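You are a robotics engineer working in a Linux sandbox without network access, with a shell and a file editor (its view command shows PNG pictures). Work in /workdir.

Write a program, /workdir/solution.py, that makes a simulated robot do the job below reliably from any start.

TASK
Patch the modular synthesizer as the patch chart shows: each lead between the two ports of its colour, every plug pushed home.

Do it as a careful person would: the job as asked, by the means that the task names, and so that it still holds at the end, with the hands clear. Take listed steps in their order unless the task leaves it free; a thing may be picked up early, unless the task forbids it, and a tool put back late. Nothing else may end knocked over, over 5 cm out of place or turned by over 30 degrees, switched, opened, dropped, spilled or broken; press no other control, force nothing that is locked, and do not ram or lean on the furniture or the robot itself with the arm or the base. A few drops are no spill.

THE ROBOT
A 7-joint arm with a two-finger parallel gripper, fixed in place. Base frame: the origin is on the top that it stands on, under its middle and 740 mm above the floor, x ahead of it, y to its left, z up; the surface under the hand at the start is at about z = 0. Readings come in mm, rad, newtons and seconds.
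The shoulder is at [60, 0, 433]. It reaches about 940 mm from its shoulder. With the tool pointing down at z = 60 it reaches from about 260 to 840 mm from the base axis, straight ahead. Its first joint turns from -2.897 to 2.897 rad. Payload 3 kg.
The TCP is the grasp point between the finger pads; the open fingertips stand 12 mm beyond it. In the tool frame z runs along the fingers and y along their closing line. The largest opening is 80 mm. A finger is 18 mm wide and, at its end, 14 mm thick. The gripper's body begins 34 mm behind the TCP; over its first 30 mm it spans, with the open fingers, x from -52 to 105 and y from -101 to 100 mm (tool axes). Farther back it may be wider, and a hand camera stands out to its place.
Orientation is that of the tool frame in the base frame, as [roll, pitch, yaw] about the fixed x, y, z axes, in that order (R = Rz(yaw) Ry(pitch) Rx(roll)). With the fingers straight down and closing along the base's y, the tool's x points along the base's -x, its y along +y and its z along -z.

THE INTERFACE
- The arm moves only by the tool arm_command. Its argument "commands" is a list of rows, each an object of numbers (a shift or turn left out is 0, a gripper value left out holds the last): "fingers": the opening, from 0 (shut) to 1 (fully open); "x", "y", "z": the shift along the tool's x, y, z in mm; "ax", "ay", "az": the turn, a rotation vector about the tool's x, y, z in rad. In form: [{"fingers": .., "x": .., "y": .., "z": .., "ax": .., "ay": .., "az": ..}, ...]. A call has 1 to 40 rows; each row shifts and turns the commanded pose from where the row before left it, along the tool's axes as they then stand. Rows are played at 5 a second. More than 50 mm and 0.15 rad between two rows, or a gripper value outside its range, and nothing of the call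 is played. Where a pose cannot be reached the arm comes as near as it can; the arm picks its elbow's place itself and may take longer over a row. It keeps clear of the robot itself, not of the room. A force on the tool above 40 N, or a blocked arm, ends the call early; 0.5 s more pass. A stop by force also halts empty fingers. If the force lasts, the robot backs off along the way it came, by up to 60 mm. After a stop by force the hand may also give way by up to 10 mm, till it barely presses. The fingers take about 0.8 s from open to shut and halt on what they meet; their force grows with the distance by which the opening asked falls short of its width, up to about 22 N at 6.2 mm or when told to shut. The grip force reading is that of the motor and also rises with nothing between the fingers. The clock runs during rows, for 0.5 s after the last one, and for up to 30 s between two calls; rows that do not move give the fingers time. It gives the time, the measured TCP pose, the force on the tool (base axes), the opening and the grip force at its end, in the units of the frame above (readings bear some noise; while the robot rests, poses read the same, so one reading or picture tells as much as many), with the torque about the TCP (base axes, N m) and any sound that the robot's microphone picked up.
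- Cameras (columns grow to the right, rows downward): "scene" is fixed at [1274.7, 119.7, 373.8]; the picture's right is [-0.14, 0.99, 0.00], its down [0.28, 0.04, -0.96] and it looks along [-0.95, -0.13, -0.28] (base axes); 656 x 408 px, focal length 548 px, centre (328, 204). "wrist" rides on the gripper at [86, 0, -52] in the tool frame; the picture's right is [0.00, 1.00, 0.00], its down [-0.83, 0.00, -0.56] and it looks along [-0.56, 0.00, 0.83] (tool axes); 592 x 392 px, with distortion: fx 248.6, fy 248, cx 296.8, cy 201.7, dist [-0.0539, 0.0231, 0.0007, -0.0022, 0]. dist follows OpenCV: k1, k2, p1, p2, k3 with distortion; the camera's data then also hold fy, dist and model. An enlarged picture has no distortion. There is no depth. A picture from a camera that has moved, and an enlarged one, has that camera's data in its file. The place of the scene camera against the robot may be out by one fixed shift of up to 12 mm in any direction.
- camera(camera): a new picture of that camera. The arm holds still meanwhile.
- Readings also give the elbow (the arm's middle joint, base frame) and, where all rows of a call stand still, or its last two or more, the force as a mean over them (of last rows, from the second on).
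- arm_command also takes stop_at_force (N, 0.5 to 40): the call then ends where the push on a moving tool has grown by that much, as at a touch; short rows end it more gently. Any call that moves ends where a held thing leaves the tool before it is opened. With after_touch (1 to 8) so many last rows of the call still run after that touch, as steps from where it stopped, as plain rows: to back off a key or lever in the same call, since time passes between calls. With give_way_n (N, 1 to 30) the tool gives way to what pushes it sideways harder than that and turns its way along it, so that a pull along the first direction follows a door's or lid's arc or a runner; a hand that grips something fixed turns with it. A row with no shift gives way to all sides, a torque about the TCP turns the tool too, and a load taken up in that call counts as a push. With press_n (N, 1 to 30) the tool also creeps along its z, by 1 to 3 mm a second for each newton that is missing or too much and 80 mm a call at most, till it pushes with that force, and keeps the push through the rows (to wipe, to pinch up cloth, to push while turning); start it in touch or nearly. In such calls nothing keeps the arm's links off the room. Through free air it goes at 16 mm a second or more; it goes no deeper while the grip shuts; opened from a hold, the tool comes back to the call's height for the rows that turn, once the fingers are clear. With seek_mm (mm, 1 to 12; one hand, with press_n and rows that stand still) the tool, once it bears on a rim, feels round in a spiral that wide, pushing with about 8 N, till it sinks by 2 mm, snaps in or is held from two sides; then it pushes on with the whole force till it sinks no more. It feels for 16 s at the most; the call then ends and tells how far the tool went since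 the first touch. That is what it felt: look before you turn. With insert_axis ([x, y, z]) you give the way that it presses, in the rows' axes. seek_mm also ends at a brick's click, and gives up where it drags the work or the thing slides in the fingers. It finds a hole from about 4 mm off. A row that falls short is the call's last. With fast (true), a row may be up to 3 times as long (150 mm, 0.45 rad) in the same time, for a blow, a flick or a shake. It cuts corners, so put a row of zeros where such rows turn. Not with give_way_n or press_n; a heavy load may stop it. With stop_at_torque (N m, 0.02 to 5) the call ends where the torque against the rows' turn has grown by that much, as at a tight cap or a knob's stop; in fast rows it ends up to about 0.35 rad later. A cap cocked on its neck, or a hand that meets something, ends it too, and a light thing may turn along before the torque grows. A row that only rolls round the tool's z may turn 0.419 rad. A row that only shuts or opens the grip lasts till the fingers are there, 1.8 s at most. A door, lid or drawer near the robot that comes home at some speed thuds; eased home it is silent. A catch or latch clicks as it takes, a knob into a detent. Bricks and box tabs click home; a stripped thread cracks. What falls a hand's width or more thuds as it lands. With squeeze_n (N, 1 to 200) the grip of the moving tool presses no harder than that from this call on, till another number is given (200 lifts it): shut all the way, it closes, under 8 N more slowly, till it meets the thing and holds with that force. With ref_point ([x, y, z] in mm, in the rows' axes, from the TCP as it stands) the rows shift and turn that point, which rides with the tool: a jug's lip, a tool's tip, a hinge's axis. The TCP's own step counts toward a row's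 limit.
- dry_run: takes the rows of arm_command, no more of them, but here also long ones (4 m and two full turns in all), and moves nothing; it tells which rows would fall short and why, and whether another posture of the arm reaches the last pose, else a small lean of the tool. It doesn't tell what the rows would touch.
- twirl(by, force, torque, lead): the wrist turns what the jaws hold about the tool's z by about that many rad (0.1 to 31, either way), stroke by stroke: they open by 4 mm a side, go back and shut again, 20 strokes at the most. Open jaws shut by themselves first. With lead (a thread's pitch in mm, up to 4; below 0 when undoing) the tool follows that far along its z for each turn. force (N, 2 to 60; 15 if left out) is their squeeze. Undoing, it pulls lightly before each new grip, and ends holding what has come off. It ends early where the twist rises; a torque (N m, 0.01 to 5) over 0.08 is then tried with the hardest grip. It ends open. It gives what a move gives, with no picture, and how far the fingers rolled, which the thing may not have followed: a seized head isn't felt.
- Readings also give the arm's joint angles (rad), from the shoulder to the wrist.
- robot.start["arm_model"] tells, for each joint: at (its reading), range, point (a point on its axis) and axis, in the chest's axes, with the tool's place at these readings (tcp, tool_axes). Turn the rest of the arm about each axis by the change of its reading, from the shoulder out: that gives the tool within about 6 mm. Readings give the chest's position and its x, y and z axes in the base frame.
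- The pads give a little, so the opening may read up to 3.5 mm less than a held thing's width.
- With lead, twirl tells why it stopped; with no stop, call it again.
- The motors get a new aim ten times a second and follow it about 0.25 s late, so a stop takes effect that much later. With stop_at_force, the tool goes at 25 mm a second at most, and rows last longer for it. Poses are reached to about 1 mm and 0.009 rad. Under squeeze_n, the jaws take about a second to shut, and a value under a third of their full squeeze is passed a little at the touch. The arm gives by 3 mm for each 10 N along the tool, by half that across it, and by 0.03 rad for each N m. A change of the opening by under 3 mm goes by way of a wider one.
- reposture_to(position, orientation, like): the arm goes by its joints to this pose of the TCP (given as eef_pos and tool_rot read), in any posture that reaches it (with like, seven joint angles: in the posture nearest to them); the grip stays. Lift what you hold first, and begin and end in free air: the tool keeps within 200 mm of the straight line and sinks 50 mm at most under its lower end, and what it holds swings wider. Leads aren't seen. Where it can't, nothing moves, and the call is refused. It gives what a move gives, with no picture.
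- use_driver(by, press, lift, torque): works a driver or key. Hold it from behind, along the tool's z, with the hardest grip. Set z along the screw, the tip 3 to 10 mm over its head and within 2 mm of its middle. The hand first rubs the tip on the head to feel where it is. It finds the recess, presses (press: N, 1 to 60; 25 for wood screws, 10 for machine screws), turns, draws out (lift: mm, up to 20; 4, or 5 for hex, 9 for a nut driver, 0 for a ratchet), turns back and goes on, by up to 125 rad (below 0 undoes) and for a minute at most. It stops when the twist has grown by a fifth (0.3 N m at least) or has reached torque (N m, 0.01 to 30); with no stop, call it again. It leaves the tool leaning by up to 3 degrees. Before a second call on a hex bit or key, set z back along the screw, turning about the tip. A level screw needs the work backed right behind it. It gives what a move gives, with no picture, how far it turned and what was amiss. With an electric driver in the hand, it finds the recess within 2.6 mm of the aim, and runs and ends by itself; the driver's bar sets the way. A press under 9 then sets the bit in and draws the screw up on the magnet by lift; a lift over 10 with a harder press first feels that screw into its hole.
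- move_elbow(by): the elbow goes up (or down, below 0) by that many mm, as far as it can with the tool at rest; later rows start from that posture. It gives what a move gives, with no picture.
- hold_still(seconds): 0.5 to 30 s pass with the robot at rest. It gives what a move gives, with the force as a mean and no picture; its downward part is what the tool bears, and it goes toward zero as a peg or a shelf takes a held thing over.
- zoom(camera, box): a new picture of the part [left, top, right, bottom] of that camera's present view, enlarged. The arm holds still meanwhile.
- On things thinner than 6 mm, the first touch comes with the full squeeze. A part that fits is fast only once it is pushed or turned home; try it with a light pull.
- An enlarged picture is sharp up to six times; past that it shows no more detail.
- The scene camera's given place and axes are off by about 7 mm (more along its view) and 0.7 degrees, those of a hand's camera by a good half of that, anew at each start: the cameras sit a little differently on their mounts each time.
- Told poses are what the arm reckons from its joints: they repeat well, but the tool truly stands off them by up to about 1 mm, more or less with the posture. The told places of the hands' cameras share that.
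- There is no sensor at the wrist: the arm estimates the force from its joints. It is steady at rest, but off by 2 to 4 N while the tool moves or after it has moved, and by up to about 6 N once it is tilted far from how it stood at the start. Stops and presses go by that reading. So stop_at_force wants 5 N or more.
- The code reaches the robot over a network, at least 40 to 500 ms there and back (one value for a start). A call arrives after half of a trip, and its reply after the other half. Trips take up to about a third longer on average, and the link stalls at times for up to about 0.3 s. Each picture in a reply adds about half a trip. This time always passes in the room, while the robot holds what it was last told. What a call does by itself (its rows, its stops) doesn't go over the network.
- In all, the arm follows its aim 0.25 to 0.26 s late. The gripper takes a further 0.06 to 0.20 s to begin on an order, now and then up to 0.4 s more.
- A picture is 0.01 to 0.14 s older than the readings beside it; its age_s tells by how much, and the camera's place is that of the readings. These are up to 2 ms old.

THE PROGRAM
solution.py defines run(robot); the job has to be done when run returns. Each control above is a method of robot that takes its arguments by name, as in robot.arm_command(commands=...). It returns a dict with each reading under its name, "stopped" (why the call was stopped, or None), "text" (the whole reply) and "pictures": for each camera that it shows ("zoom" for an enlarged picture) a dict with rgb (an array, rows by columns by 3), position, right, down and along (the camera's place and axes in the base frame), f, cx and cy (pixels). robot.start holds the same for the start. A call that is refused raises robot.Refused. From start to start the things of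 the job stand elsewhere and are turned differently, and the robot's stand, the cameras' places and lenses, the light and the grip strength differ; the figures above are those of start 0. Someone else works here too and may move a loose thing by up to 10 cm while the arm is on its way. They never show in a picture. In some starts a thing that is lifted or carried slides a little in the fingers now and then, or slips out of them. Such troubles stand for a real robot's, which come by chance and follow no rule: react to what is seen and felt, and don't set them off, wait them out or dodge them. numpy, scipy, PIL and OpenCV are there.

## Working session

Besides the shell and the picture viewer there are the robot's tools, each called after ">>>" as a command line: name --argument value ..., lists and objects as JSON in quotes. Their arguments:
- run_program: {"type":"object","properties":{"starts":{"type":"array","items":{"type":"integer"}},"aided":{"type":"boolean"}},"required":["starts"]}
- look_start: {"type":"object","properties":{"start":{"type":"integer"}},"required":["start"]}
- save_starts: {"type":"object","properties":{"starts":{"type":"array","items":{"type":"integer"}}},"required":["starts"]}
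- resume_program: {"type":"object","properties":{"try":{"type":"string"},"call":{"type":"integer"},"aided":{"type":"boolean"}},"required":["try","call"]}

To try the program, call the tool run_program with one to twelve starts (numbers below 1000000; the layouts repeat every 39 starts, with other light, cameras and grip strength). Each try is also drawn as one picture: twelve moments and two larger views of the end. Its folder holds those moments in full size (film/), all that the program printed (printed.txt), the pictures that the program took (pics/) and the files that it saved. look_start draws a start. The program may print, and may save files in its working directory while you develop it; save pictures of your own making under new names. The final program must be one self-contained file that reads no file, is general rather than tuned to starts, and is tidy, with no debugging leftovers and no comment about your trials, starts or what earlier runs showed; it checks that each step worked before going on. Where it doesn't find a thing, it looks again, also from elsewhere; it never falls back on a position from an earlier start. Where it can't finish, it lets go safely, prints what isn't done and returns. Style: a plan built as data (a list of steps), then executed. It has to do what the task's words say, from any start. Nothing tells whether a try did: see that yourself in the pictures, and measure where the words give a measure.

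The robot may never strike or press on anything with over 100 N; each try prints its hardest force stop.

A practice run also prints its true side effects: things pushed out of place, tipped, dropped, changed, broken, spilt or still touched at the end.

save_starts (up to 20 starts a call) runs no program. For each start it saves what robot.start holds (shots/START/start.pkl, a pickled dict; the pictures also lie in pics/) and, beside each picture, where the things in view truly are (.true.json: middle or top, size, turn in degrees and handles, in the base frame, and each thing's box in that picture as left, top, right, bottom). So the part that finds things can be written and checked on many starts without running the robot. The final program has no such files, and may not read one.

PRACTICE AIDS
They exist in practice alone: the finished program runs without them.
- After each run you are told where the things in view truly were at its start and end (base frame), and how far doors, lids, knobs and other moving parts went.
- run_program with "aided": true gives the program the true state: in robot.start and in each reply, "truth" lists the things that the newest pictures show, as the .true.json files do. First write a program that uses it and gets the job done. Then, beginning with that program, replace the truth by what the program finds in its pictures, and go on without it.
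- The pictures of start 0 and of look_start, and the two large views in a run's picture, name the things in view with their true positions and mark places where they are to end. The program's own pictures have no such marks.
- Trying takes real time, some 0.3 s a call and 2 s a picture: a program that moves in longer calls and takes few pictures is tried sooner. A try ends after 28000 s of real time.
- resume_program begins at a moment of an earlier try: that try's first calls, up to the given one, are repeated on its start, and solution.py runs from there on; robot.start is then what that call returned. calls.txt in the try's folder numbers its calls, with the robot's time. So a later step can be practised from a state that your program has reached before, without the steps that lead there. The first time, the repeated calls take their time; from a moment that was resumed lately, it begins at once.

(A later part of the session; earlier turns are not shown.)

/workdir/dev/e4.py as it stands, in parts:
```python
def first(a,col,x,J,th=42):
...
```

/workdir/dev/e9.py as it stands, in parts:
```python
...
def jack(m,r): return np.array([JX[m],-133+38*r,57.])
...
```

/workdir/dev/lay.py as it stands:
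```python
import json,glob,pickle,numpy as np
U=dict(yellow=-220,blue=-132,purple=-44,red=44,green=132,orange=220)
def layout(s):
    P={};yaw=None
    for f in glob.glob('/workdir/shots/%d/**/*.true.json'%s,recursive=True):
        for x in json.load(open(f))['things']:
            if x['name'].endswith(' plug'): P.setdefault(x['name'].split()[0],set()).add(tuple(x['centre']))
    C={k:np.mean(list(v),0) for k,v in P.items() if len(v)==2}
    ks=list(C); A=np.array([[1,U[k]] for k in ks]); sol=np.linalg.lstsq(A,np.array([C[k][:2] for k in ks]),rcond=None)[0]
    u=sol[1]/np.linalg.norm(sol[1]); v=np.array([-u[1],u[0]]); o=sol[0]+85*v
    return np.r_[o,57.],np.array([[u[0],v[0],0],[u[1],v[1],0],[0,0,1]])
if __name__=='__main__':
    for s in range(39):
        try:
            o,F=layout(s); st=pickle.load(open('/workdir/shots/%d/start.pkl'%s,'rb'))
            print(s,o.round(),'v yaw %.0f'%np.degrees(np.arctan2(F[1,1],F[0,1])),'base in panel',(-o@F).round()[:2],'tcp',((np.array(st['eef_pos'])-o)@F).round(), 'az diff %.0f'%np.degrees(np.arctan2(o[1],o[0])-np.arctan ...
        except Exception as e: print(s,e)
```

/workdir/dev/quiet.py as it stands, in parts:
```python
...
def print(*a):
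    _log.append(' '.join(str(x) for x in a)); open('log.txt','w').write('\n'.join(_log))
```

```bash
cd /workdir; cat > src/a_geometry.py <<'E'
"""Patch a modular synthesizer as its patch chart shows.

The wrist camera finds the panel, calibrates itself on the jacks and reads the chart. The plan
is then one step for each plug: find it, grip its barrel aslant, measure it in the fingers and
press it into its jack. Lengths are in mm and angles in rad unless a name says otherwise.
"""
import itertools
from collections import namedtuple

import cv2
import numpy as np
from scipy.ndimage import map_coordinates
from scipy.optimize import least_squares
from scipy.spatial.transform import Rotation

UP = np.array([0.0, 0.0, 1.0])

# The synthesizer in its own frame: x along the modules, y towards the knobs, z = 0 on the panel.
COLUMNS, COLUMN_PITCH, ROW_PITCH = 6, 55.0, 38.0
FRONT, BACK = 0, 1
KNOB_Y, KNOB_RADIUS, KNOB_HEIGHT = 64.0, 10.0, 12.0
CASE_LOW, CASE_HIGH = np.array([-179.0, -41.0, -60.0]), np.array([179.0, 83.0, 1.0])
PANEL_HEIGHT, MAT_THICKNESS = 57.0, 11.0

# A plug: metal tip, coloured barrel, tapering strain relief.
TIP_LENGTH, BARREL_LENGTH, BARREL_RADIUS, BODY_LENGTH = 14.0, 26.0, 5.45, 36.0
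RELIEF_RADII = (3.8, 2.75)

# Hue range in degrees and least saturation, after white balance.
COLOURS = {"red": (-14, 11, 0.42), "orange": (13, 30, 0.54), "yellow": (39, 62, 0.42),
           "green": (95, 170, 0.25), "blue": (198, 240, 0.30), "purple": (247, 310, 0.25)}

# The hand as boxes in the tool frame: (x from, x to, half width, z from, z to).
HAND_BOXES = [(-20, 20, 101, -66, -37), (-31, 31, 101, -100, -66), (-52, -29, 18, -89, -50),
              (31, 80, 15, -100, -80), (78, 102, 15, -90, -57), (100, 114, 15, -82, -66),
              (-40, 40, 40, -210, -100), (-55, 55, 55, -290, -210)]
FINGER_HALF_WIDTH, FINGER_THICKNESS, FINGER_END = 9.0, 14.0, 12.0
OPENING = 26.0

Port = namedtuple("Port", "column row")
Plug = namedtuple("Plug", "front axis")  # middle of the barrel's front face; direction of the tip
PORTS = [Port(column, row) for column in range(COLUMNS) for row in (FRONT, BACK)]


class Setback(Exception):
    """Something didn't go as meant; the step may be tried again."""


# ---------------------------------------------------------------- geometry

def unit(vector):
    return np.asarray(vector, float) / np.linalg.norm(vector)


def turn(rotation_vector):
    return Rotation.from_rotvec(rotation_vector).as_matrix()


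def turn_of(matrix):
    return Rotation.from_matrix(matrix).as_rotvec()


def azimuth(vector):
    return np.arctan2(vector[1], vector[0])


def level(angle):
    return np.array([np.cos(angle), np.sin(angle), 0.0])


def wrapped(angle, low=-np.pi):
    return (angle - low) % (2 * np.pi) + low


def axes_from(z, x):
    """Right-handed axes with this z, and x as near to the given one as can be."""
    z = unit(z)
    x = unit(x - z * np.dot(x, z))
    return np.column_stack([x, np.cross(z, x), z])


class Pose(namedtuple("Pose", "at axes")):
    """A rigid frame."""

    def __matmul__(self, other):
        return Pose(self.place(other.at), self.axes @ other.axes)

    def inverse(self):
        return Pose(-self.at @ self.axes, self.axes.T)

    def place(self, points):
        return self.at + np.asarray(points, float) @ self.axes.T

    def local(self, points):
        return (np.asarray(points, float) - self.at) @ self.axes

    def shifted(self, by):
        return Pose(self.at + by, self.axes)

    def at_height(self, z):
        return self.shifted(UP * (z - self.at[2]))

    def carry(self, plug):
        return Plug(self.place(plug.front), self.axes @ plug.axis)


def jack_spot(port):
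    return np.array([(port.column - (COLUMNS - 1) / 2) * COLUMN_PITCH, (port.row - 0.5) * ROW_PITCH, 0])


def knob_spots():
    return np.array([[jack_spot(Port(column, BACK))[0], KNOB_Y, 0] for column in range(COLUMNS)])


def tip_of(plug):
    return plug.front + plug.axis * TIP_LENGTH


def middle_of(plug):
    return plug.front - plug.axis * BARREL_LENGTH / 2


class View:
    """A picture of the wrist camera with its lens model."""

    def __init__(self, picture, correction=np.zeros(6)):
        left, _, right = np.linalg.svd(np.column_stack([picture[k] for k in ("right", "down", "along")]))
        self.rgb = picture["rgb"]
        self.told = Pose(np.array(picture["position"], float), left @ right)
        self.focal = np.array([picture["f"], picture.get("fy", picture["f"])], float)
        self.centre = np.array([picture["cx"], picture["cy"]], float) - 0.5
        self.distortion = np.array(picture.get("dist", np.zeros(5)), float)
        self.correct(correction)

    def correct(self, correction):
        """Apply the error of the camera's mount: a shift and a turn in the camera's axes."""
        self.pose = self.told @ Pose(correction[:3], turn(correction[3:]))

    def project(self, points):
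        """Pixels and depths of base-frame points."""
        seen = self.pose.local(points)
        depth = np.maximum(seen[..., 2], 1.0)
        x, y = seen[..., 0] / depth, seen[..., 1] / depth
        k1, k2, p1, p2, k3 = self.distortion
        r2 = np.minimum(x * x + y * y, 3.0)
        gain = 1 + r2 * (k1 + r2 * (k2 + r2 * k3))
        bent = np.stack([x * gain + 2 * p1 * x * y + p2 * (r2 + 2 * x * x),
                         y * gain + 2 * p2 * x * y + p1 * (r2 + 2 * y * y)], -1)
        return bent * self.focal + self.centre, depth

    def shows(self, pixels):
        return ((pixels > 1) & (pixels < np.array(self.rgb.shape[1::-1]) - 2)).all(-1)

    def rays(self, pixels):
        flat = ((np.asarray(pixels, float) - self.centre) / self.focal).reshape(-1, 1, 2)
        flat = cv2.undistortPoints(flat, np.eye(3), self.distortion).reshape(-1, 2)
        rays = np.column_stack([flat, np.ones(len(flat))]) @ self.pose.axes.T
        return rays / np.linalg.norm(rays, axis=1, keepdims=True)

    def flatten(self, plane, xs, ys):
        """The picture as it would look painted on the xy plane of that frame."""
        x, y = np.meshgrid(xs, ys)
        pixels = self.project(plane.place(np.stack([x, y, 0 * x], -1)))[0].astype(np.float32)
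        return cv2.remap(self.rgb, pixels[..., 0], pixels[..., 1], cv2.INTER_CUBIC)


E
cat > src/b_panel.py <<'E'
# ---------------------------------------------------------------- panel and chart

def disc_match(image, radius, margin, step, ring=False):
    """For each pixel, how much it looks like the middle of a dark disc."""
    half = int(round((radius + margin) / step))
    r = np.hypot(*np.mgrid[-half:half + 1, -half:half + 1]) * step
    template = np.clip((r - radius) / step + 0.5, 0, 1) + (0.5 * ((r > 2) & (r < 2.8)) if ring else 0)
    grey = image.astype(np.float32).mean(2)
    match = cv2.matchTemplate(grey, cv2.GaussianBlur(template.astype(np.float32), (0, 0), 1), cv2.TM_CCOEFF_NORMED)
    contrast = cv2.GaussianBlur(grey, (0, 0), half) - cv2.GaussianBlur(grey, (0, 0), half / 3)
    return np.where(contrast > 2, np.pad(np.nan_to_num(match), half), 0).astype(np.float32)


def match_panel(view):
    """Score and frame of the best match of the panel's pattern of jacks and knobs."""
    step, reach = 2.0, 100
    xs = np.arange(-1000, 1000, step)
    flat = view.flatten(Pose(UP * PANEL_HEIGHT, np.eye(3)), xs, xs)
    jacks = cv2.dilate(np.maximum(disc_match(flat, 6.5, 4, step), 0), np.ones((3, 3)))
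    knobs = cv2.dilate(np.maximum(disc_match(flat, KNOB_RADIUS + 1, 5, step), 0), np.ones((7, 7)))
    rows, columns = np.nonzero(cv2.blur((jacks > 0.6).astype(np.float32), (81, 81)) > 0.015)
    inside = (np.minimum(rows, columns) >= reach) & (np.maximum(rows, columns) < len(xs) - reach)
    rows, columns = rows[inside], columns[inside]
    parts = [(jacks, jack_spot(port)) for port in PORTS] + [(knobs, spot) for spot in knob_spots()]
    best = (0.0, None)
    for yaw in np.radians(np.arange(0, 360, 2)) if len(rows) else []:
        axes, score = turn(UP * yaw), 0
        for response, spot in parts:
            dx, dy, _ = np.round(axes @ spot / step).astype(int)
            score = score + response[rows + dy, columns + dx] / len(parts)
        k = np.argmax(score)
        if score[k] > best[0]:
            best = (score[k], Pose(np.array([xs[columns[k]], xs[rows[k]], PANEL_HEIGHT]), axes))
    return best


def sight_jacks(view, panel, reach):
    """The pixel of each empty jack that shows within `reach` of where it is expected."""
    step, sightings = 0.5, {}
    span = np.arange(-reach - 9, reach + 9.1, step)
    for port in PORTS:
        plane = panel.shifted(panel.axes @ jack_spot(port))
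        if not view.shows(view.project(plane.at)[0]):
            continue
        match = disc_match(view.flatten(plane, span, span), 6.5, 2, step, ring=True)
        row, column = np.unravel_index(np.argmax(match), match.shape)
        if match[row, column] > 0.78 and max(abs(span[row]), abs(span[column])) < reach:
            weight = np.maximum(match[row - 2:row + 3, column - 2:column + 3] - match[row, column] + 0.08, 0)
            x = weight.sum(0) @ span[column - 2:column + 3] / weight.sum()
            y = weight.sum(1) @ span[row - 2:row + 3] / weight.sum()
            sightings[port] = view.project(plane.place([x, y, 0]))[0]
    return sightings


def adjust_panel(views, panel, correction, reach):
    """Fit the panel's frame and the camera's mount error to the jacks in all the views."""
    sightings = [(view, sight_jacks(view, panel, reach)) for view in views]
    sightings = [(view, seen) for view, seen in sightings if len(seen) >= 3]
    if len(sightings) < 3:
        raise Setback("too few jacks show")

    def misfit(x):
        frame = Pose(x[6:9], turn(UP * x[9]))
        errors = []
        for view, seen in sightings:
            view.correct(x[:6])
            pixels = view.project(frame.place([jack_spot(port) for port in seen]))[0]
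            errors.append((pixels - list(seen.values())).ravel() / 0.3)
        return np.concatenate(errors + [x[:3] / 4, x[3:6] / 0.01])

    start = np.r_[correction, panel.at, azimuth(panel.axes[:, 0])]
    fit = least_squares(misfit, start, loss="soft_l1", x_scale=[1] * 3 + [0.005] * 3 + [1] * 3 + [0.005])
    trace("adjust", [len(s) for _, s in sightings], fit.x[:3], fit.x[3:6] * 1000, fit.x[6:], np.median(np.abs(fit.fun)))  #DEV
    if np.median(np.abs(fit.fun)) > 2:
        raise Setback("the views of the panel disagree")
    for view in views:
        view.correct(fit.x[:6])
    return Pose(fit.x[6:9], turn(UP * fit.x[9])), fit.x[:6]


def white_gains(views, panel):
    """The colour cast, from the grey of the panel."""
    pixels = np.vstack([view.flatten(panel, np.arange(-150, 150, 5), np.arange(-30, 50, 5)).reshape(-1, 3)
                        for view in views]).astype(float)
    pixels = pixels[(pixels.min(1) > 70) & (pixels.max(1) < 245)]
    return np.median(pixels / pixels.mean(1, keepdims=True), 0)


def colour_field(rgb, colour, gains):
    """Each pixel's distance from the edge of that colour's patches, positive inside them."""
    hue, saturation, value = cv2.split(cv2.cvtColor((rgb / gains / 255).astype(np.float32), cv2.COLOR_RGB2HSV))
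    low, high, least = COLOURS[colour]
    mask = (((hue - low) % 360 < high - low) & (saturation > least) & (value > 0.1)).astype(np.uint8)
    mask = cv2.medianBlur(cv2.morphologyEx(mask, cv2.MORPH_CLOSE, np.ones((3, 3))), 3)
    _, labels, stats, _ = cv2.connectedComponentsWithStats(1 - mask, connectivity=4)
    mask[stats[labels, cv2.CC_STAT_AREA] < 150] = 1  # highlights
    inside, outside = (np.minimum(cv2.distanceTransform(m, cv2.DIST_L2, cv2.DIST_MASK_PRECISE), 500)
                       for m in (mask, 1 - mask))
    return np.where(mask, inside - 0.5, 0.5 - outside)


def peaks(field, least, spacing):
    """Columns and rows of the field's local maxima, highest first."""
    rows, columns = np.nonzero((field >= least) & (field == cv2.dilate(field, np.ones((3, 3)))))
    found = []
    for k in np.argsort(-field[rows, columns])[:3000]:
        if all(np.hypot(columns[k] - x, rows[k] - y) > spacing for x, y in found):
            found.append((columns[k], rows[k]))
            if len(found) == 80:
                break
    return np.array(found, int).reshape(-1, 2)


def find_chart(views, panel):
    """The frame of the card behind the synthesizer: x along it, y up it, z out of its face."""
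    sift, points = cv2.SIFT_create(contrastThreshold=0.02), []
    features = [sift.detectAndCompute(cv2.cvtColor(view.rgb, cv2.COLOR_RGB2GRAY), None) for view in views]
    for i, j in itertools.combinations(range(len(views)), 2):
        pairs = [m for m, n in cv2.BFMatcher().knnMatch(features[i][1], features[j][1], k=2)
                 if m.distance < 0.8 * n.distance]
        if not pairs:
            continue
        a = views[i].rays([features[i][0][m.queryIdx].pt for m in pairs])
        b = views[j].rays([features[j][0][m.trainIdx].pt for m in pairs])
        base, normal = views[j].pose.at - views[i].pose.at, np.cross(a, b)
        size = np.maximum(np.linalg.norm(normal, axis=1), 1e-6)
        reach = (np.cross(base, b) * normal).sum(1) / size ** 2
        meet = (np.abs(normal @ base) / size < 3) & (reach > 100) & (reach < 800)
        points += list(views[i].pose.at + a[meet] * reach[meet, None])
    points = np.array([p for p in points if 20 < p[2] < 400 and panel.local(p)[1] > CASE_HIGH[1] + 10])
    if len(points) < 20:
        raise Setback("no chart shows behind the synthesizer")
    best, random = np.zeros(len(points), bool), np.random.default_rng(0)
    for _ in range(400):
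        p, q, r = points[random.choice(len(points), 3, replace=False)]
        normal = np.cross(q - p, r - p)
        on_plane = np.abs((points - p) @ normal) < 3 * np.linalg.norm(normal)
        best = on_plane if on_plane.sum() > best.sum() else best
    if best.sum() < 15:
        raise Setback("the chart's face wasn't found")
    middle = points[best].mean(0)
    normal = np.linalg.svd(points[best] - middle, full_matrices=False)[2][2]
    normal *= np.sign(normal @ (views[0].pose.at - middle))
    trace("chart", len(points), best.sum(), panel.local(middle), normal @ panel.axes)  #DEV
    return Pose(middle, axes_from(normal, np.cross(UP, normal)))


def read_chart(view, chart, gains):
    """The two ports of each colour. The drawing has a row of knobs with two rows of ports below."""
    flat = view.flatten(chart, np.arange(-320, 320), np.arange(-200, 220))
    dark = disc_match(flat, 11, 5, 1)
    knobs = peaks(np.where(np.ptp(flat, axis=2) < 45, dark, 0).astype(np.float32), 0.7, 20)
    lines = [knobs[np.abs(knobs[:, 1] - y) < 8] for y in knobs[:, 1]]
    lines = [line[np.argsort(line[:, 0])] for line in lines if len(line) == COLUMNS]
    lines = [line for line in lines if np.ptp(np.diff(line[:, 0])) < 8]
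    if not lines:
        raise Setback("the chart's row of knobs doesn't show")
    knob_x, knob_y = lines[0][:, 0], lines[0][:, 1].mean()
    pitch, discs = np.diff(knob_x).mean(), []
    for colour in COLOURS:
        spots = [(x, y) for x, y in peaks(colour_field(flat, colour, gains), 0.085 * pitch, 0.3 * pitch)
                 if y < knob_y and np.abs(knob_x - x).min() < 0.15 * pitch]
        discs += [(colour, x, y) for x, y in sorted(spots, key=lambda spot: -spot[1])[:2]]
    heights = np.array([y for _, _, y in discs] or [0])
    rows = heights > (heights.min() + heights.max()) / 2
    patch = {}
    for (colour, x, _), row in zip(discs, rows):
        patch.setdefault(colour, []).append(Port(int(np.argmin(np.abs(knob_x - x))), int(row)))
    trace("read", pitch, knob_y, [(c[0], int(x), int(y)) for c, x, y in discs])  #DEV
    if (len({port for ports in patch.values() for port in ports}) != 2 * len(COLOURS)
            or max(np.ptp(heights[rows]), np.ptp(heights[~rows])) > 0.2 * pitch):
        raise Setback("the chart couldn't be read")
    return {colour: tuple(sorted(ports)) for colour, ports in patch.items()}


E
cat > src/c_plugs.py <<'E'
# ---------------------------------------------------------------- plugs

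class Silhouette:
    """One colour's patches in one view."""

    def __init__(self, view, colour, gains):
        self.view = view
        doubled = cv2.resize(view.rgb, None, fx=2, fy=2, interpolation=cv2.INTER_CUBIC)
        self.field = cv2.GaussianBlur(colour_field(doubled, colour, gains), (0, 0), 0.8) / 2

    def inset(self, points):
        """How far inside the patches the points appear, in mm at their own distance."""
        pixels, depth = self.view.project(points)
        spots = np.moveaxis(pixels[..., ::-1] * 2 + 0.5, -1, 0)
        return map_coordinates(self.field, spots, order=1, mode="nearest") * depth / self.view.focal[0]

    def shows(self, points):
        return self.view.shows(self.view.project(points)[0])


def outline(plug, eye):
    """Points on the plug's outline as seen from `eye`, and which of them aren't hidden by the barrel."""
    sight = eye - middle_of(plug)
    facing = unit(sight) @ plug.axis
    across = sight - plug.axis * (sight @ plug.axis)
    near = unit(across)
    side = np.cross(plug.axis, near)
    back = np.r_[np.linspace(1.5, BARREL_LENGTH - 2, 8), BARREL_LENGTH + np.array([3, 5.5, 8])]
    radius = np.where(back < BARREL_LENGTH, BARREL_RADIUS, np.interp(back, [BARREL_LENGTH, BODY_LENGTH], RELIEF_RADII))
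    lean = np.minimum(radius / np.linalg.norm(across), 0.9)
    middles = plug.front - np.outer(back, plug.axis) + np.outer(radius * lean, near)
    widths = np.outer(radius * np.sqrt(1 - lean ** 2), side)
    bulge = -np.sign((eye - plug.front) @ plug.axis)
    rim = [plug.front + BARREL_RADIUS * (bulge * np.cos(a) * near + np.sin(a) * side) for a in np.linspace(-0.8, 0.8, 7)]
    clear = (back < BARREL_LENGTH) | ((back - BARREL_LENGTH) * np.sqrt(1 - facing ** 2) > 4.5 * abs(facing) + 1)
    return np.vstack([middles + widths, middles - widths, rim]), np.r_[clear, clear, [True] * len(rim)]


def nudged(plug, x):
    """The plug shifted by x[:3] and turned about its middle by x[3:6]."""
    axis = turn(x[3:6]) @ plug.axis
    return Plug(middle_of(plug) + x[:3] + axis * BARREL_LENGTH / 2, axis)


def fit_plug(silhouettes, plug):
    """Fit the plug's outline to the views. Also gives the share of the outline that matches in each."""
    def errors(guess):
        result = []
        for silhouette in silhouettes:
            points, clear = outline(guess, silhouette.view.pose.at)
            result.append(np.where(clear & silhouette.shows(points), silhouette.inset(points), np.nan))
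        return np.array(result)

    def misfit(x):
        return np.r_[np.nan_to_num(errors(nudged(plug, x)) - x[6]).ravel(), x[:3] / 30, x[3:6] / 2, x[6] * 3]

    x = np.zeros(7)
    for scale in (1.5, 0.4):
        x = least_squares(misfit, x + 1e-3, loss="cauchy", f_scale=scale, x_scale=[1] * 3 + [0.07] * 3 + [1],
                          diff_step=None, max_nfev=25).x
    error = np.abs(errors(nudged(plug, x)) - x[6])
    return nudged(plug, x), (error < 0.9).sum(1) / np.maximum(np.isfinite(error).sum(1), 15)


def sphere_directions(count):
    k = np.arange(count) + 0.5
    z = 1 - 2 * k / count
    return np.column_stack([np.sqrt(1 - z * z) * np.cos(2.39996 * k), np.sqrt(1 - z * z) * np.sin(2.39996 * k), z])


def find_plugs(silhouettes, wanted):
    """The plugs that all the views agree on, among the places for which `wanted` holds."""
    def thickness(points):
        insets = np.array([np.where(s.shows(points), s.inset(points), np.nan) for s in silhouettes])
        return np.where(np.isfinite(insets).sum(0) >= 2, np.fmin.reduce(insets, axis=0), -9)

    seeds = []
    for silhouette in silhouettes:
        spots = peaks(silhouette.field, 1.8, 10)
        if len(spots):
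            rays = silhouette.view.rays((spots - 0.5) / 2)
            points = silhouette.view.pose.at + rays[:, None] * np.arange(60, 520, 1.5)[:, None]
            thick = np.where(wanted(points), thickness(points), -9)
            thick = np.minimum(thick, 2 * BARREL_RADIUS + 2 - thick)
            seeds += [(t.max(), p[np.argmax(t)]) for t, p in zip(thick, points) if t.max() > 3]

    backs = np.array([-6, -3, 0, 3, 7, 13, 19, 23, 30, 35, 42])
    profile = np.array([-3, -3, 0, 3, 5, 5, 5, 5, 3.3, 2.7, 1.9])
    axes, shifts = sphere_directions(400), np.arange(4, 24, 3)
    plugs, tried = [], []
    for _, seed in sorted(seeds, key=lambda item: -item[0]):
        if len(tried) == 8 or any(np.linalg.norm(seed - p) < 9 for p in tried) \
                or any(np.linalg.norm(seed - middle_of(p)) < 16 for p in plugs):
            continue
        tried.append(seed)
        points = seed + axes[:, None, None] * (shifts[:, None] - backs)[..., None]
        cost = np.abs(np.maximum(thickness(points), -3) - profile).sum(-1)
        a, s = np.unravel_index(np.argmin(cost), cost.shape)
        fits = [fit_plug(silhouettes, Plug(seed + axes[a] * along, axes[a] * sense))
                for along, sense in ((shifts[s], 1), (shifts[s] - BARREL_LENGTH, -1))]
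        plug, shares = max(fits, key=lambda fit: fit[1].sum())
        trace("  cand", seed, plug.front, plug.axis, shares)  #DEV
        if np.sort(shares)[-2:].mean() > 0.72 and shares.mean() > 0.5 \
                and all(np.linalg.norm(middle_of(plug) - middle_of(p)) > 9 for p in plugs):
            plugs.append(plug)
    return plugs


def fit_held(silhouette, hand, held):
    """The plug between the fingers, in the tool frame, and the share of its outline that matches."""
    eye = hand.local(silhouette.view.pose.at)

    def moved(x):
        return nudged(held, np.r_[x[:3], 0, x[3], 0])

    x = np.zeros(4)
    for scale in (2.0, 0.5, 0.12):
        points, clear = outline(moved(x), eye)
        clear &= (np.abs(points[:, 0]) > FINGER_HALF_WIDTH + 2) | (points[:, 2] > FINGER_END + 2) \
            | (np.abs(points[:, 1] - x[1]) < 4)

        def errors(x):
            return silhouette.inset(hand.place(outline(moved(x), eye)[0][clear]))

        def misfit(x):
            return np.r_[errors(x), x[:3] / 40, x[3] * 1.2]

        x = least_squares(misfit, x + 1e-3, loss="cauchy", f_scale=scale, x_scale=[1, 1, 1, 0.07]).x
    trace("held", x[:3], np.degrees(x[3]), clear.sum(), np.mean(np.abs(errors(x)) < 0.35), np.median(np.abs(errors(x))))  #DEV
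    return moved(x), np.mean(np.abs(errors(x)) < 0.35)


E
cat > dev/offline.py <<'E'
import sys,glob,json,pickle,os,time
import numpy as np,cv2
np.set_printoptions(precision=2,suppress=True,linewidth=170)
def trace(*a): print(*[round(float(x),3) if isinstance(x,(float,np.floating)) else x for x in a])
exec(''.join(open(f).read() for f in sorted(glob.glob('/workdir/src/[a-z]_*.py'))))
def pic(f):
    if f.endswith('.pkl'): return pickle.load(open(f,'rb'))['pic']
    p=json.load(open(f[:-4]+'.json')); p['rgb']=cv2.imread(f)[:,:,::-1].copy(); return p
sys.path.insert(0,'/workdir/dev')
from lay import layout
E
cat > dev/t4.py <<'E'
exec(open('dev/offline.py').read())
vs=[View(pic('runs/006_start0/v%d.pkl'%i)) for i in range(6)]
for v in vs[:3]:
    t=time.time(); s,P=match_panel(v); print(s,P.at,np.degrees(azimuth(P.axes[:,0])),time.time()-t)
P,e=adjust_panel(vs,P,np.zeros(6),14); P,e=adjust_panel(vs,P,e,4)
g=white_gains(vs,P); print(g)
ch=find_chart([vs[5],vs[0],vs[1],vs[2]],P)
cv2.imwrite('view/m.png',vs[5].flatten(ch,np.arange(-320,320),np.arange(-200,220))[::-1,:,::-1])
try: print(read_chart(vs[5],ch,g))
except Setback as x: print(x)
for c in COLOURS:
    t=time.time(); S=[Silhouette(vs[i],c,g) for i in (0,2,3,4)]
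    r=find_plugs(S,lambda p:(p[...,2]>12)&(p[...,2]<130)); print(c,[(p.front,p.axis) for p in r],time.time()-t)
E
python3 dev/t4.py
```

```text
0.84821296 [ 492. -112.   57.] 180.0 0.5561051368713379
0.83029675 [ 494. -112.   57.] 180.0 0.5718860626220703
0.7129765 [ 496. -112.   57.] 180.0 0.5203320980072021
adjust [12, 12, 11, 12, 12, 12] [-2.22 -1.21 -1.21] [-6.59 -1.58 -4.46] [ 494.36 -113.8    57.17    3.14] 0.236
adjust [12, 12, 11, 12, 12, 12] [-2.18 -1.23 -1.18] [-6.67 -1.74 -4.39] [ 494.37 -113.78   57.13   -3.14] 0.205
[1.06 0.98 0.96]
chart 461 427 [ 41.74 173.43  31.87] [-0.08 -0.86  0.5 ]
the chart's row of knobs doesn't show
  cand [427.76 -30.14  13.29] [428.92 -37.55  18.21] [ 0.11 -0.89  0.45] [0.84 1.   0.84 0.84]
  cand [472.14 -30.87  12.68] [472.26 -36.93  15.6 ] [ 0.02 -0.94  0.34] [0.96 0.86 0.93 0.88]
  cand [431.02 -23.93  28.18] [430.12 -15.02  23.93] [-0.1   0.89 -0.44] [0.84 0.67 0.88 0.8 ]
red [(array([428.92, -37.55,  18.21]), array([ 0.11, -0.89,  0.45])), (array([472.26, -36.93,  15.6 ]), array([ 0.02, -0.94,  0.34])), (array([430.12, -15.02,  23.93]), array([-0.1 ,  0.89, -0.44]))] 1.6584243774414062
  cand [ 442.27 -273.91   84.86] [ 442.43 -268.91   93.97] [-0.09  0.65  0.75] [0.96 0.3  0.8  0.  ]
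  cand [ 437.98 -290.1    67.61] [ 436.98 -293.11   64.64] [-0.13 -0.77 -0.62] [0.61 0.7  0.69 0.  ]
  cand [ 434.54 -302.36   56.58] [ 439.54 -292.77   64.99] [0.4  0.8  0.44] [0.39 0.43 0.33 0.  ]
  cand [259.83 -26.56  21.77] [263.03 -37.27  28.72] [ 0.32 -0.86  0.39] [0.53 0.27 0.8  0.68]
  cand [250.09  -9.78  13.06] [242.99 -14.76   2.74] [-0.51 -0.3  -0.8 ] [0.27 0.   0.48 0.44]
  cand [271.17 -37.06  35.37] [261.73 -19.48  27.03] [-0.38  0.81 -0.45] [0.6  0.07 0.76 0.83]
  cand [294.37  -8.77  12.89] [285.55  -0.63   0.24] [-0.48  0.53 -0.7 ] [0.74 0.53 0.83 0.7 ]
  cand [299.65 -26.53  16.86] [294.33 -13.99  13.09] [-0.41  0.7  -0.59] [0.83 0.84 0.83 0.78]
orange [(array([ 442.43, -268.91,   93.97]), array([-0.09,  0.65,  0.75])), (array([263.03, -37.27,  28.72]), array([ 0.32, -0.86,  0.39])), (array([261.73, -19.48,  27.03]), array([-0.38,  0.81, -0.45])), (array([285.55,  -0.63,   0.24]), array([-0.48,  0.53, -0.7 ])), (array([294.33, -13.99,  13.09]), array([-0.41,  0.7 , -0.59]))] 4.103764533996582
  cand [740.01 -29.25  12.21] [738.55 -36.61  14.22] [-0.15 -0.97  0.19] [0.   0.76 0.93 0.81]
  cand [694.77 -21.14  12.81] [698.22 -36.52   8.42] [ 0.21 -0.94 -0.27] [1.   0.83 0.93 0.93]
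  cand [727.25 -23.23  27.17] [724.5  -38.57  30.71] [-0.18 -0.95  0.24] [0.   0.83 0.81 0.7 ]
  cand [677.45 -31.23  37.58] [683.87 -19.54  28.43] [ 0.41  0.7  -0.59] [0.78 0.64 0.78 0.83]
  cand [ 660.4  -340.64   38.87] [ 649.28 -328.09   48.27] [-0.6   0.66  0.45] [0.61 0.48 0.   0.  ]
  cand [ 646.48 -320.18   54.17] [ 641.33 -312.59   67.39] [-0.31  0.48  0.82] [0.22 0.3  0.   0.  ]
yellow [(array([738.55, -36.61,  14.22]), array([-0.15, -0.97,  0.19])), (array([698.22, -36.52,   8.42]), array([ 0.21, -0.94, -0.27])), (array([724.5 , -38.57,  30.71]), array([-0.18, -0.95,  0.24])), (array([683.87, -19.54,  28.43]), array([ 0.41,  0.7 , -0.59]))] 2.936828851699829
  cand [339.05 -30.79  14.45] [335.7  -34.46   7.84] [-0.38 -0.6  -0.71] [0.96 0.7  0.93 0.93]
  cand [383.12 -20.4   14.18] [378.48 -32.68   1.25] [-0.27 -0.64 -0.72] [0.96 0.72 0.96 0.85]
green [(array([335.7 , -34.46,   7.84]), array([-0.38, -0.6 , -0.71])), (array([378.48, -32.68,   1.25]), array([-0.27, -0.64, -0.72]))] 1.1204462051391602
  cand [ 436.18 -312.12   85.83] [ 431.18 -315.88   83.  ] [-0.69 -0.59 -0.42] [0.22 0.09 0.   0.  ]
  cand [649.44 -23.95  14.48] [646.99 -37.86  19.05] [-0.15 -0.95  0.27] [1. 1. 1. 1.]
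  cand [606.26 -27.94  12.36] [604.55 -36.53  16.06] [-0.13 -0.93  0.35] [1.   0.76 1.   0.96]
blue [(array([646.99, -37.86,  19.05]), array([-0.15, -0.95,  0.27])), (array([604.55, -36.53,  16.06]), array([-0.13, -0.93,  0.35]))] 1.4313163757324219
  cand [ 441.28 -266.13   60.72] [ 445.53 -265.32   64.07] [0.5  0.46 0.73] [0.96 0.57 0.96 0.7 ]
  cand [516.77 -28.88  12.45] [516.15 -36.68  20.18] [-0.05 -0.77  0.64] [1.   0.96 0.91 0.96]
  cand [561.11 -24.47  13.12] [559.83 -37.7   19.03] [-0.08 -0.94  0.34] [0.96 1.   0.96 0.92]
purple [(array([ 445.53, -265.32,   64.07]), array([0.5 , 0.46, 0.73])), (array([516.15, -36.68,  20.18]), array([-0.05, -0.77,  0.64])), (array([559.83, -37.7 ,  19.03]), array([-0.08, -0.94,  0.34]))] 1.4451756477355957
```

```bash
cd /workdir; cat >> dev/offline.py <<'E'
def draw(sils,plugs,name='view/m.png',half=40,k=5,centres=None):
    rows=[]
    for j,p in enumerate(plugs):
        row=[]
        for s in sils:
            c=s.view.project(middle_of(p))[0]; M=np.array([[k,0,k*(half-c[0])],[0,k,k*(half-c[1])]],float)
            im=cv2.warpAffine(s.view.rgb,M,(2*half*k,2*half*k),flags=cv2.INTER_CUBIC)[:,:,::-1].copy()
            M2=np.array([[k/2,0,k*(half-c[0])-k/4],[0,k/2,k*(half-c[1])-k/4]],float); f=cv2.warpAffine(s.field,M2,im.shape[:2],borderValue=-9)
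            cs,_=cv2.findContours((f>0).astype(np.uint8),cv2.RETR_LIST,cv2.CHAIN_APPROX_NONE); cv2.drawContours(im,cs,-1,(255,255,255),1)
            P,cl=outline(p,s.view.pose.at)
            for u in s.view.project(P[cl])[0]: cv2.circle(im,tuple(int(round(t)) for t in (u-c+half)*k),2,(0,0,0),-1)
            row.append(im)
        rows.append(np.hstack(row))
    cv2.imwrite(name,np.vstack(rows))
E
cat > dev/t4.py <<'E'
exec(open('dev/offline.py').read())
vs=[View(pic('runs/006_start0/v%d.pkl'%i)) for i in range(6)]
s,P=match_panel(vs[0]); P,e=adjust_panel(vs,P,np.zeros(6),14)
g=white_gains(vs,P)
ch=find_chart([vs[5],vs[0],vs[1],vs[2]],P)
cv2.imwrite('view/m2.png',vs[5].flatten(ch,np.arange(-320,320),np.arange(-200,220))[::-1,:,::-1])
ims=[]
for c,x in (('red',429),('purple',517),('orange',297),('yellow',693)):
    S=[Silhouette(vs[i],c,g) for i in (0,1,2,3)]
    p=Plug(np.array([x,-40,16.5]),np.array([0,-1.,0])); print(fit_plug(S,p)); draw(S,[p],half=26,k=5); ims.append(cv2.imread('view/m.png'))
cv2.imwrite('view/m.png',np.vstack(ims))
E
python3 dev/t4.py
```

```text
adjust [12, 12, 11, 12, 12, 12] [-2.22 -1.21 -1.21] [-6.59 -1.58 -4.46] [ 494.36 -113.8    57.17    3.14] 0.236
chart 461 424 [ 41.47 173.46  31.92] [-0.08 -0.86  0.5 ]
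(Plug(front=array([428.43, -39.01,  15.74]), axis=array([ 0.  , -1.  , -0.04])), array([0.93, 0.97, 0.97, 0.93]))
(Plug(front=array([516.58, -38.81,  16.38]), axis=array([ 0.01, -1.  , -0.01])), array([1.  , 1.  , 1.  , 0.97]))
(Plug(front=array([297.12, -38.99,  17.13]), axis=array([ 0.03, -1.  ,  0.06])), array([0.97, 0.  , 0.96, 0.93]))
(Plug(front=array([693.08, -38.47,  15.78]), axis=array([ 0.04, -1.  , -0.03])), array([0.97, 1.  , 0.97, 0.93]))
```

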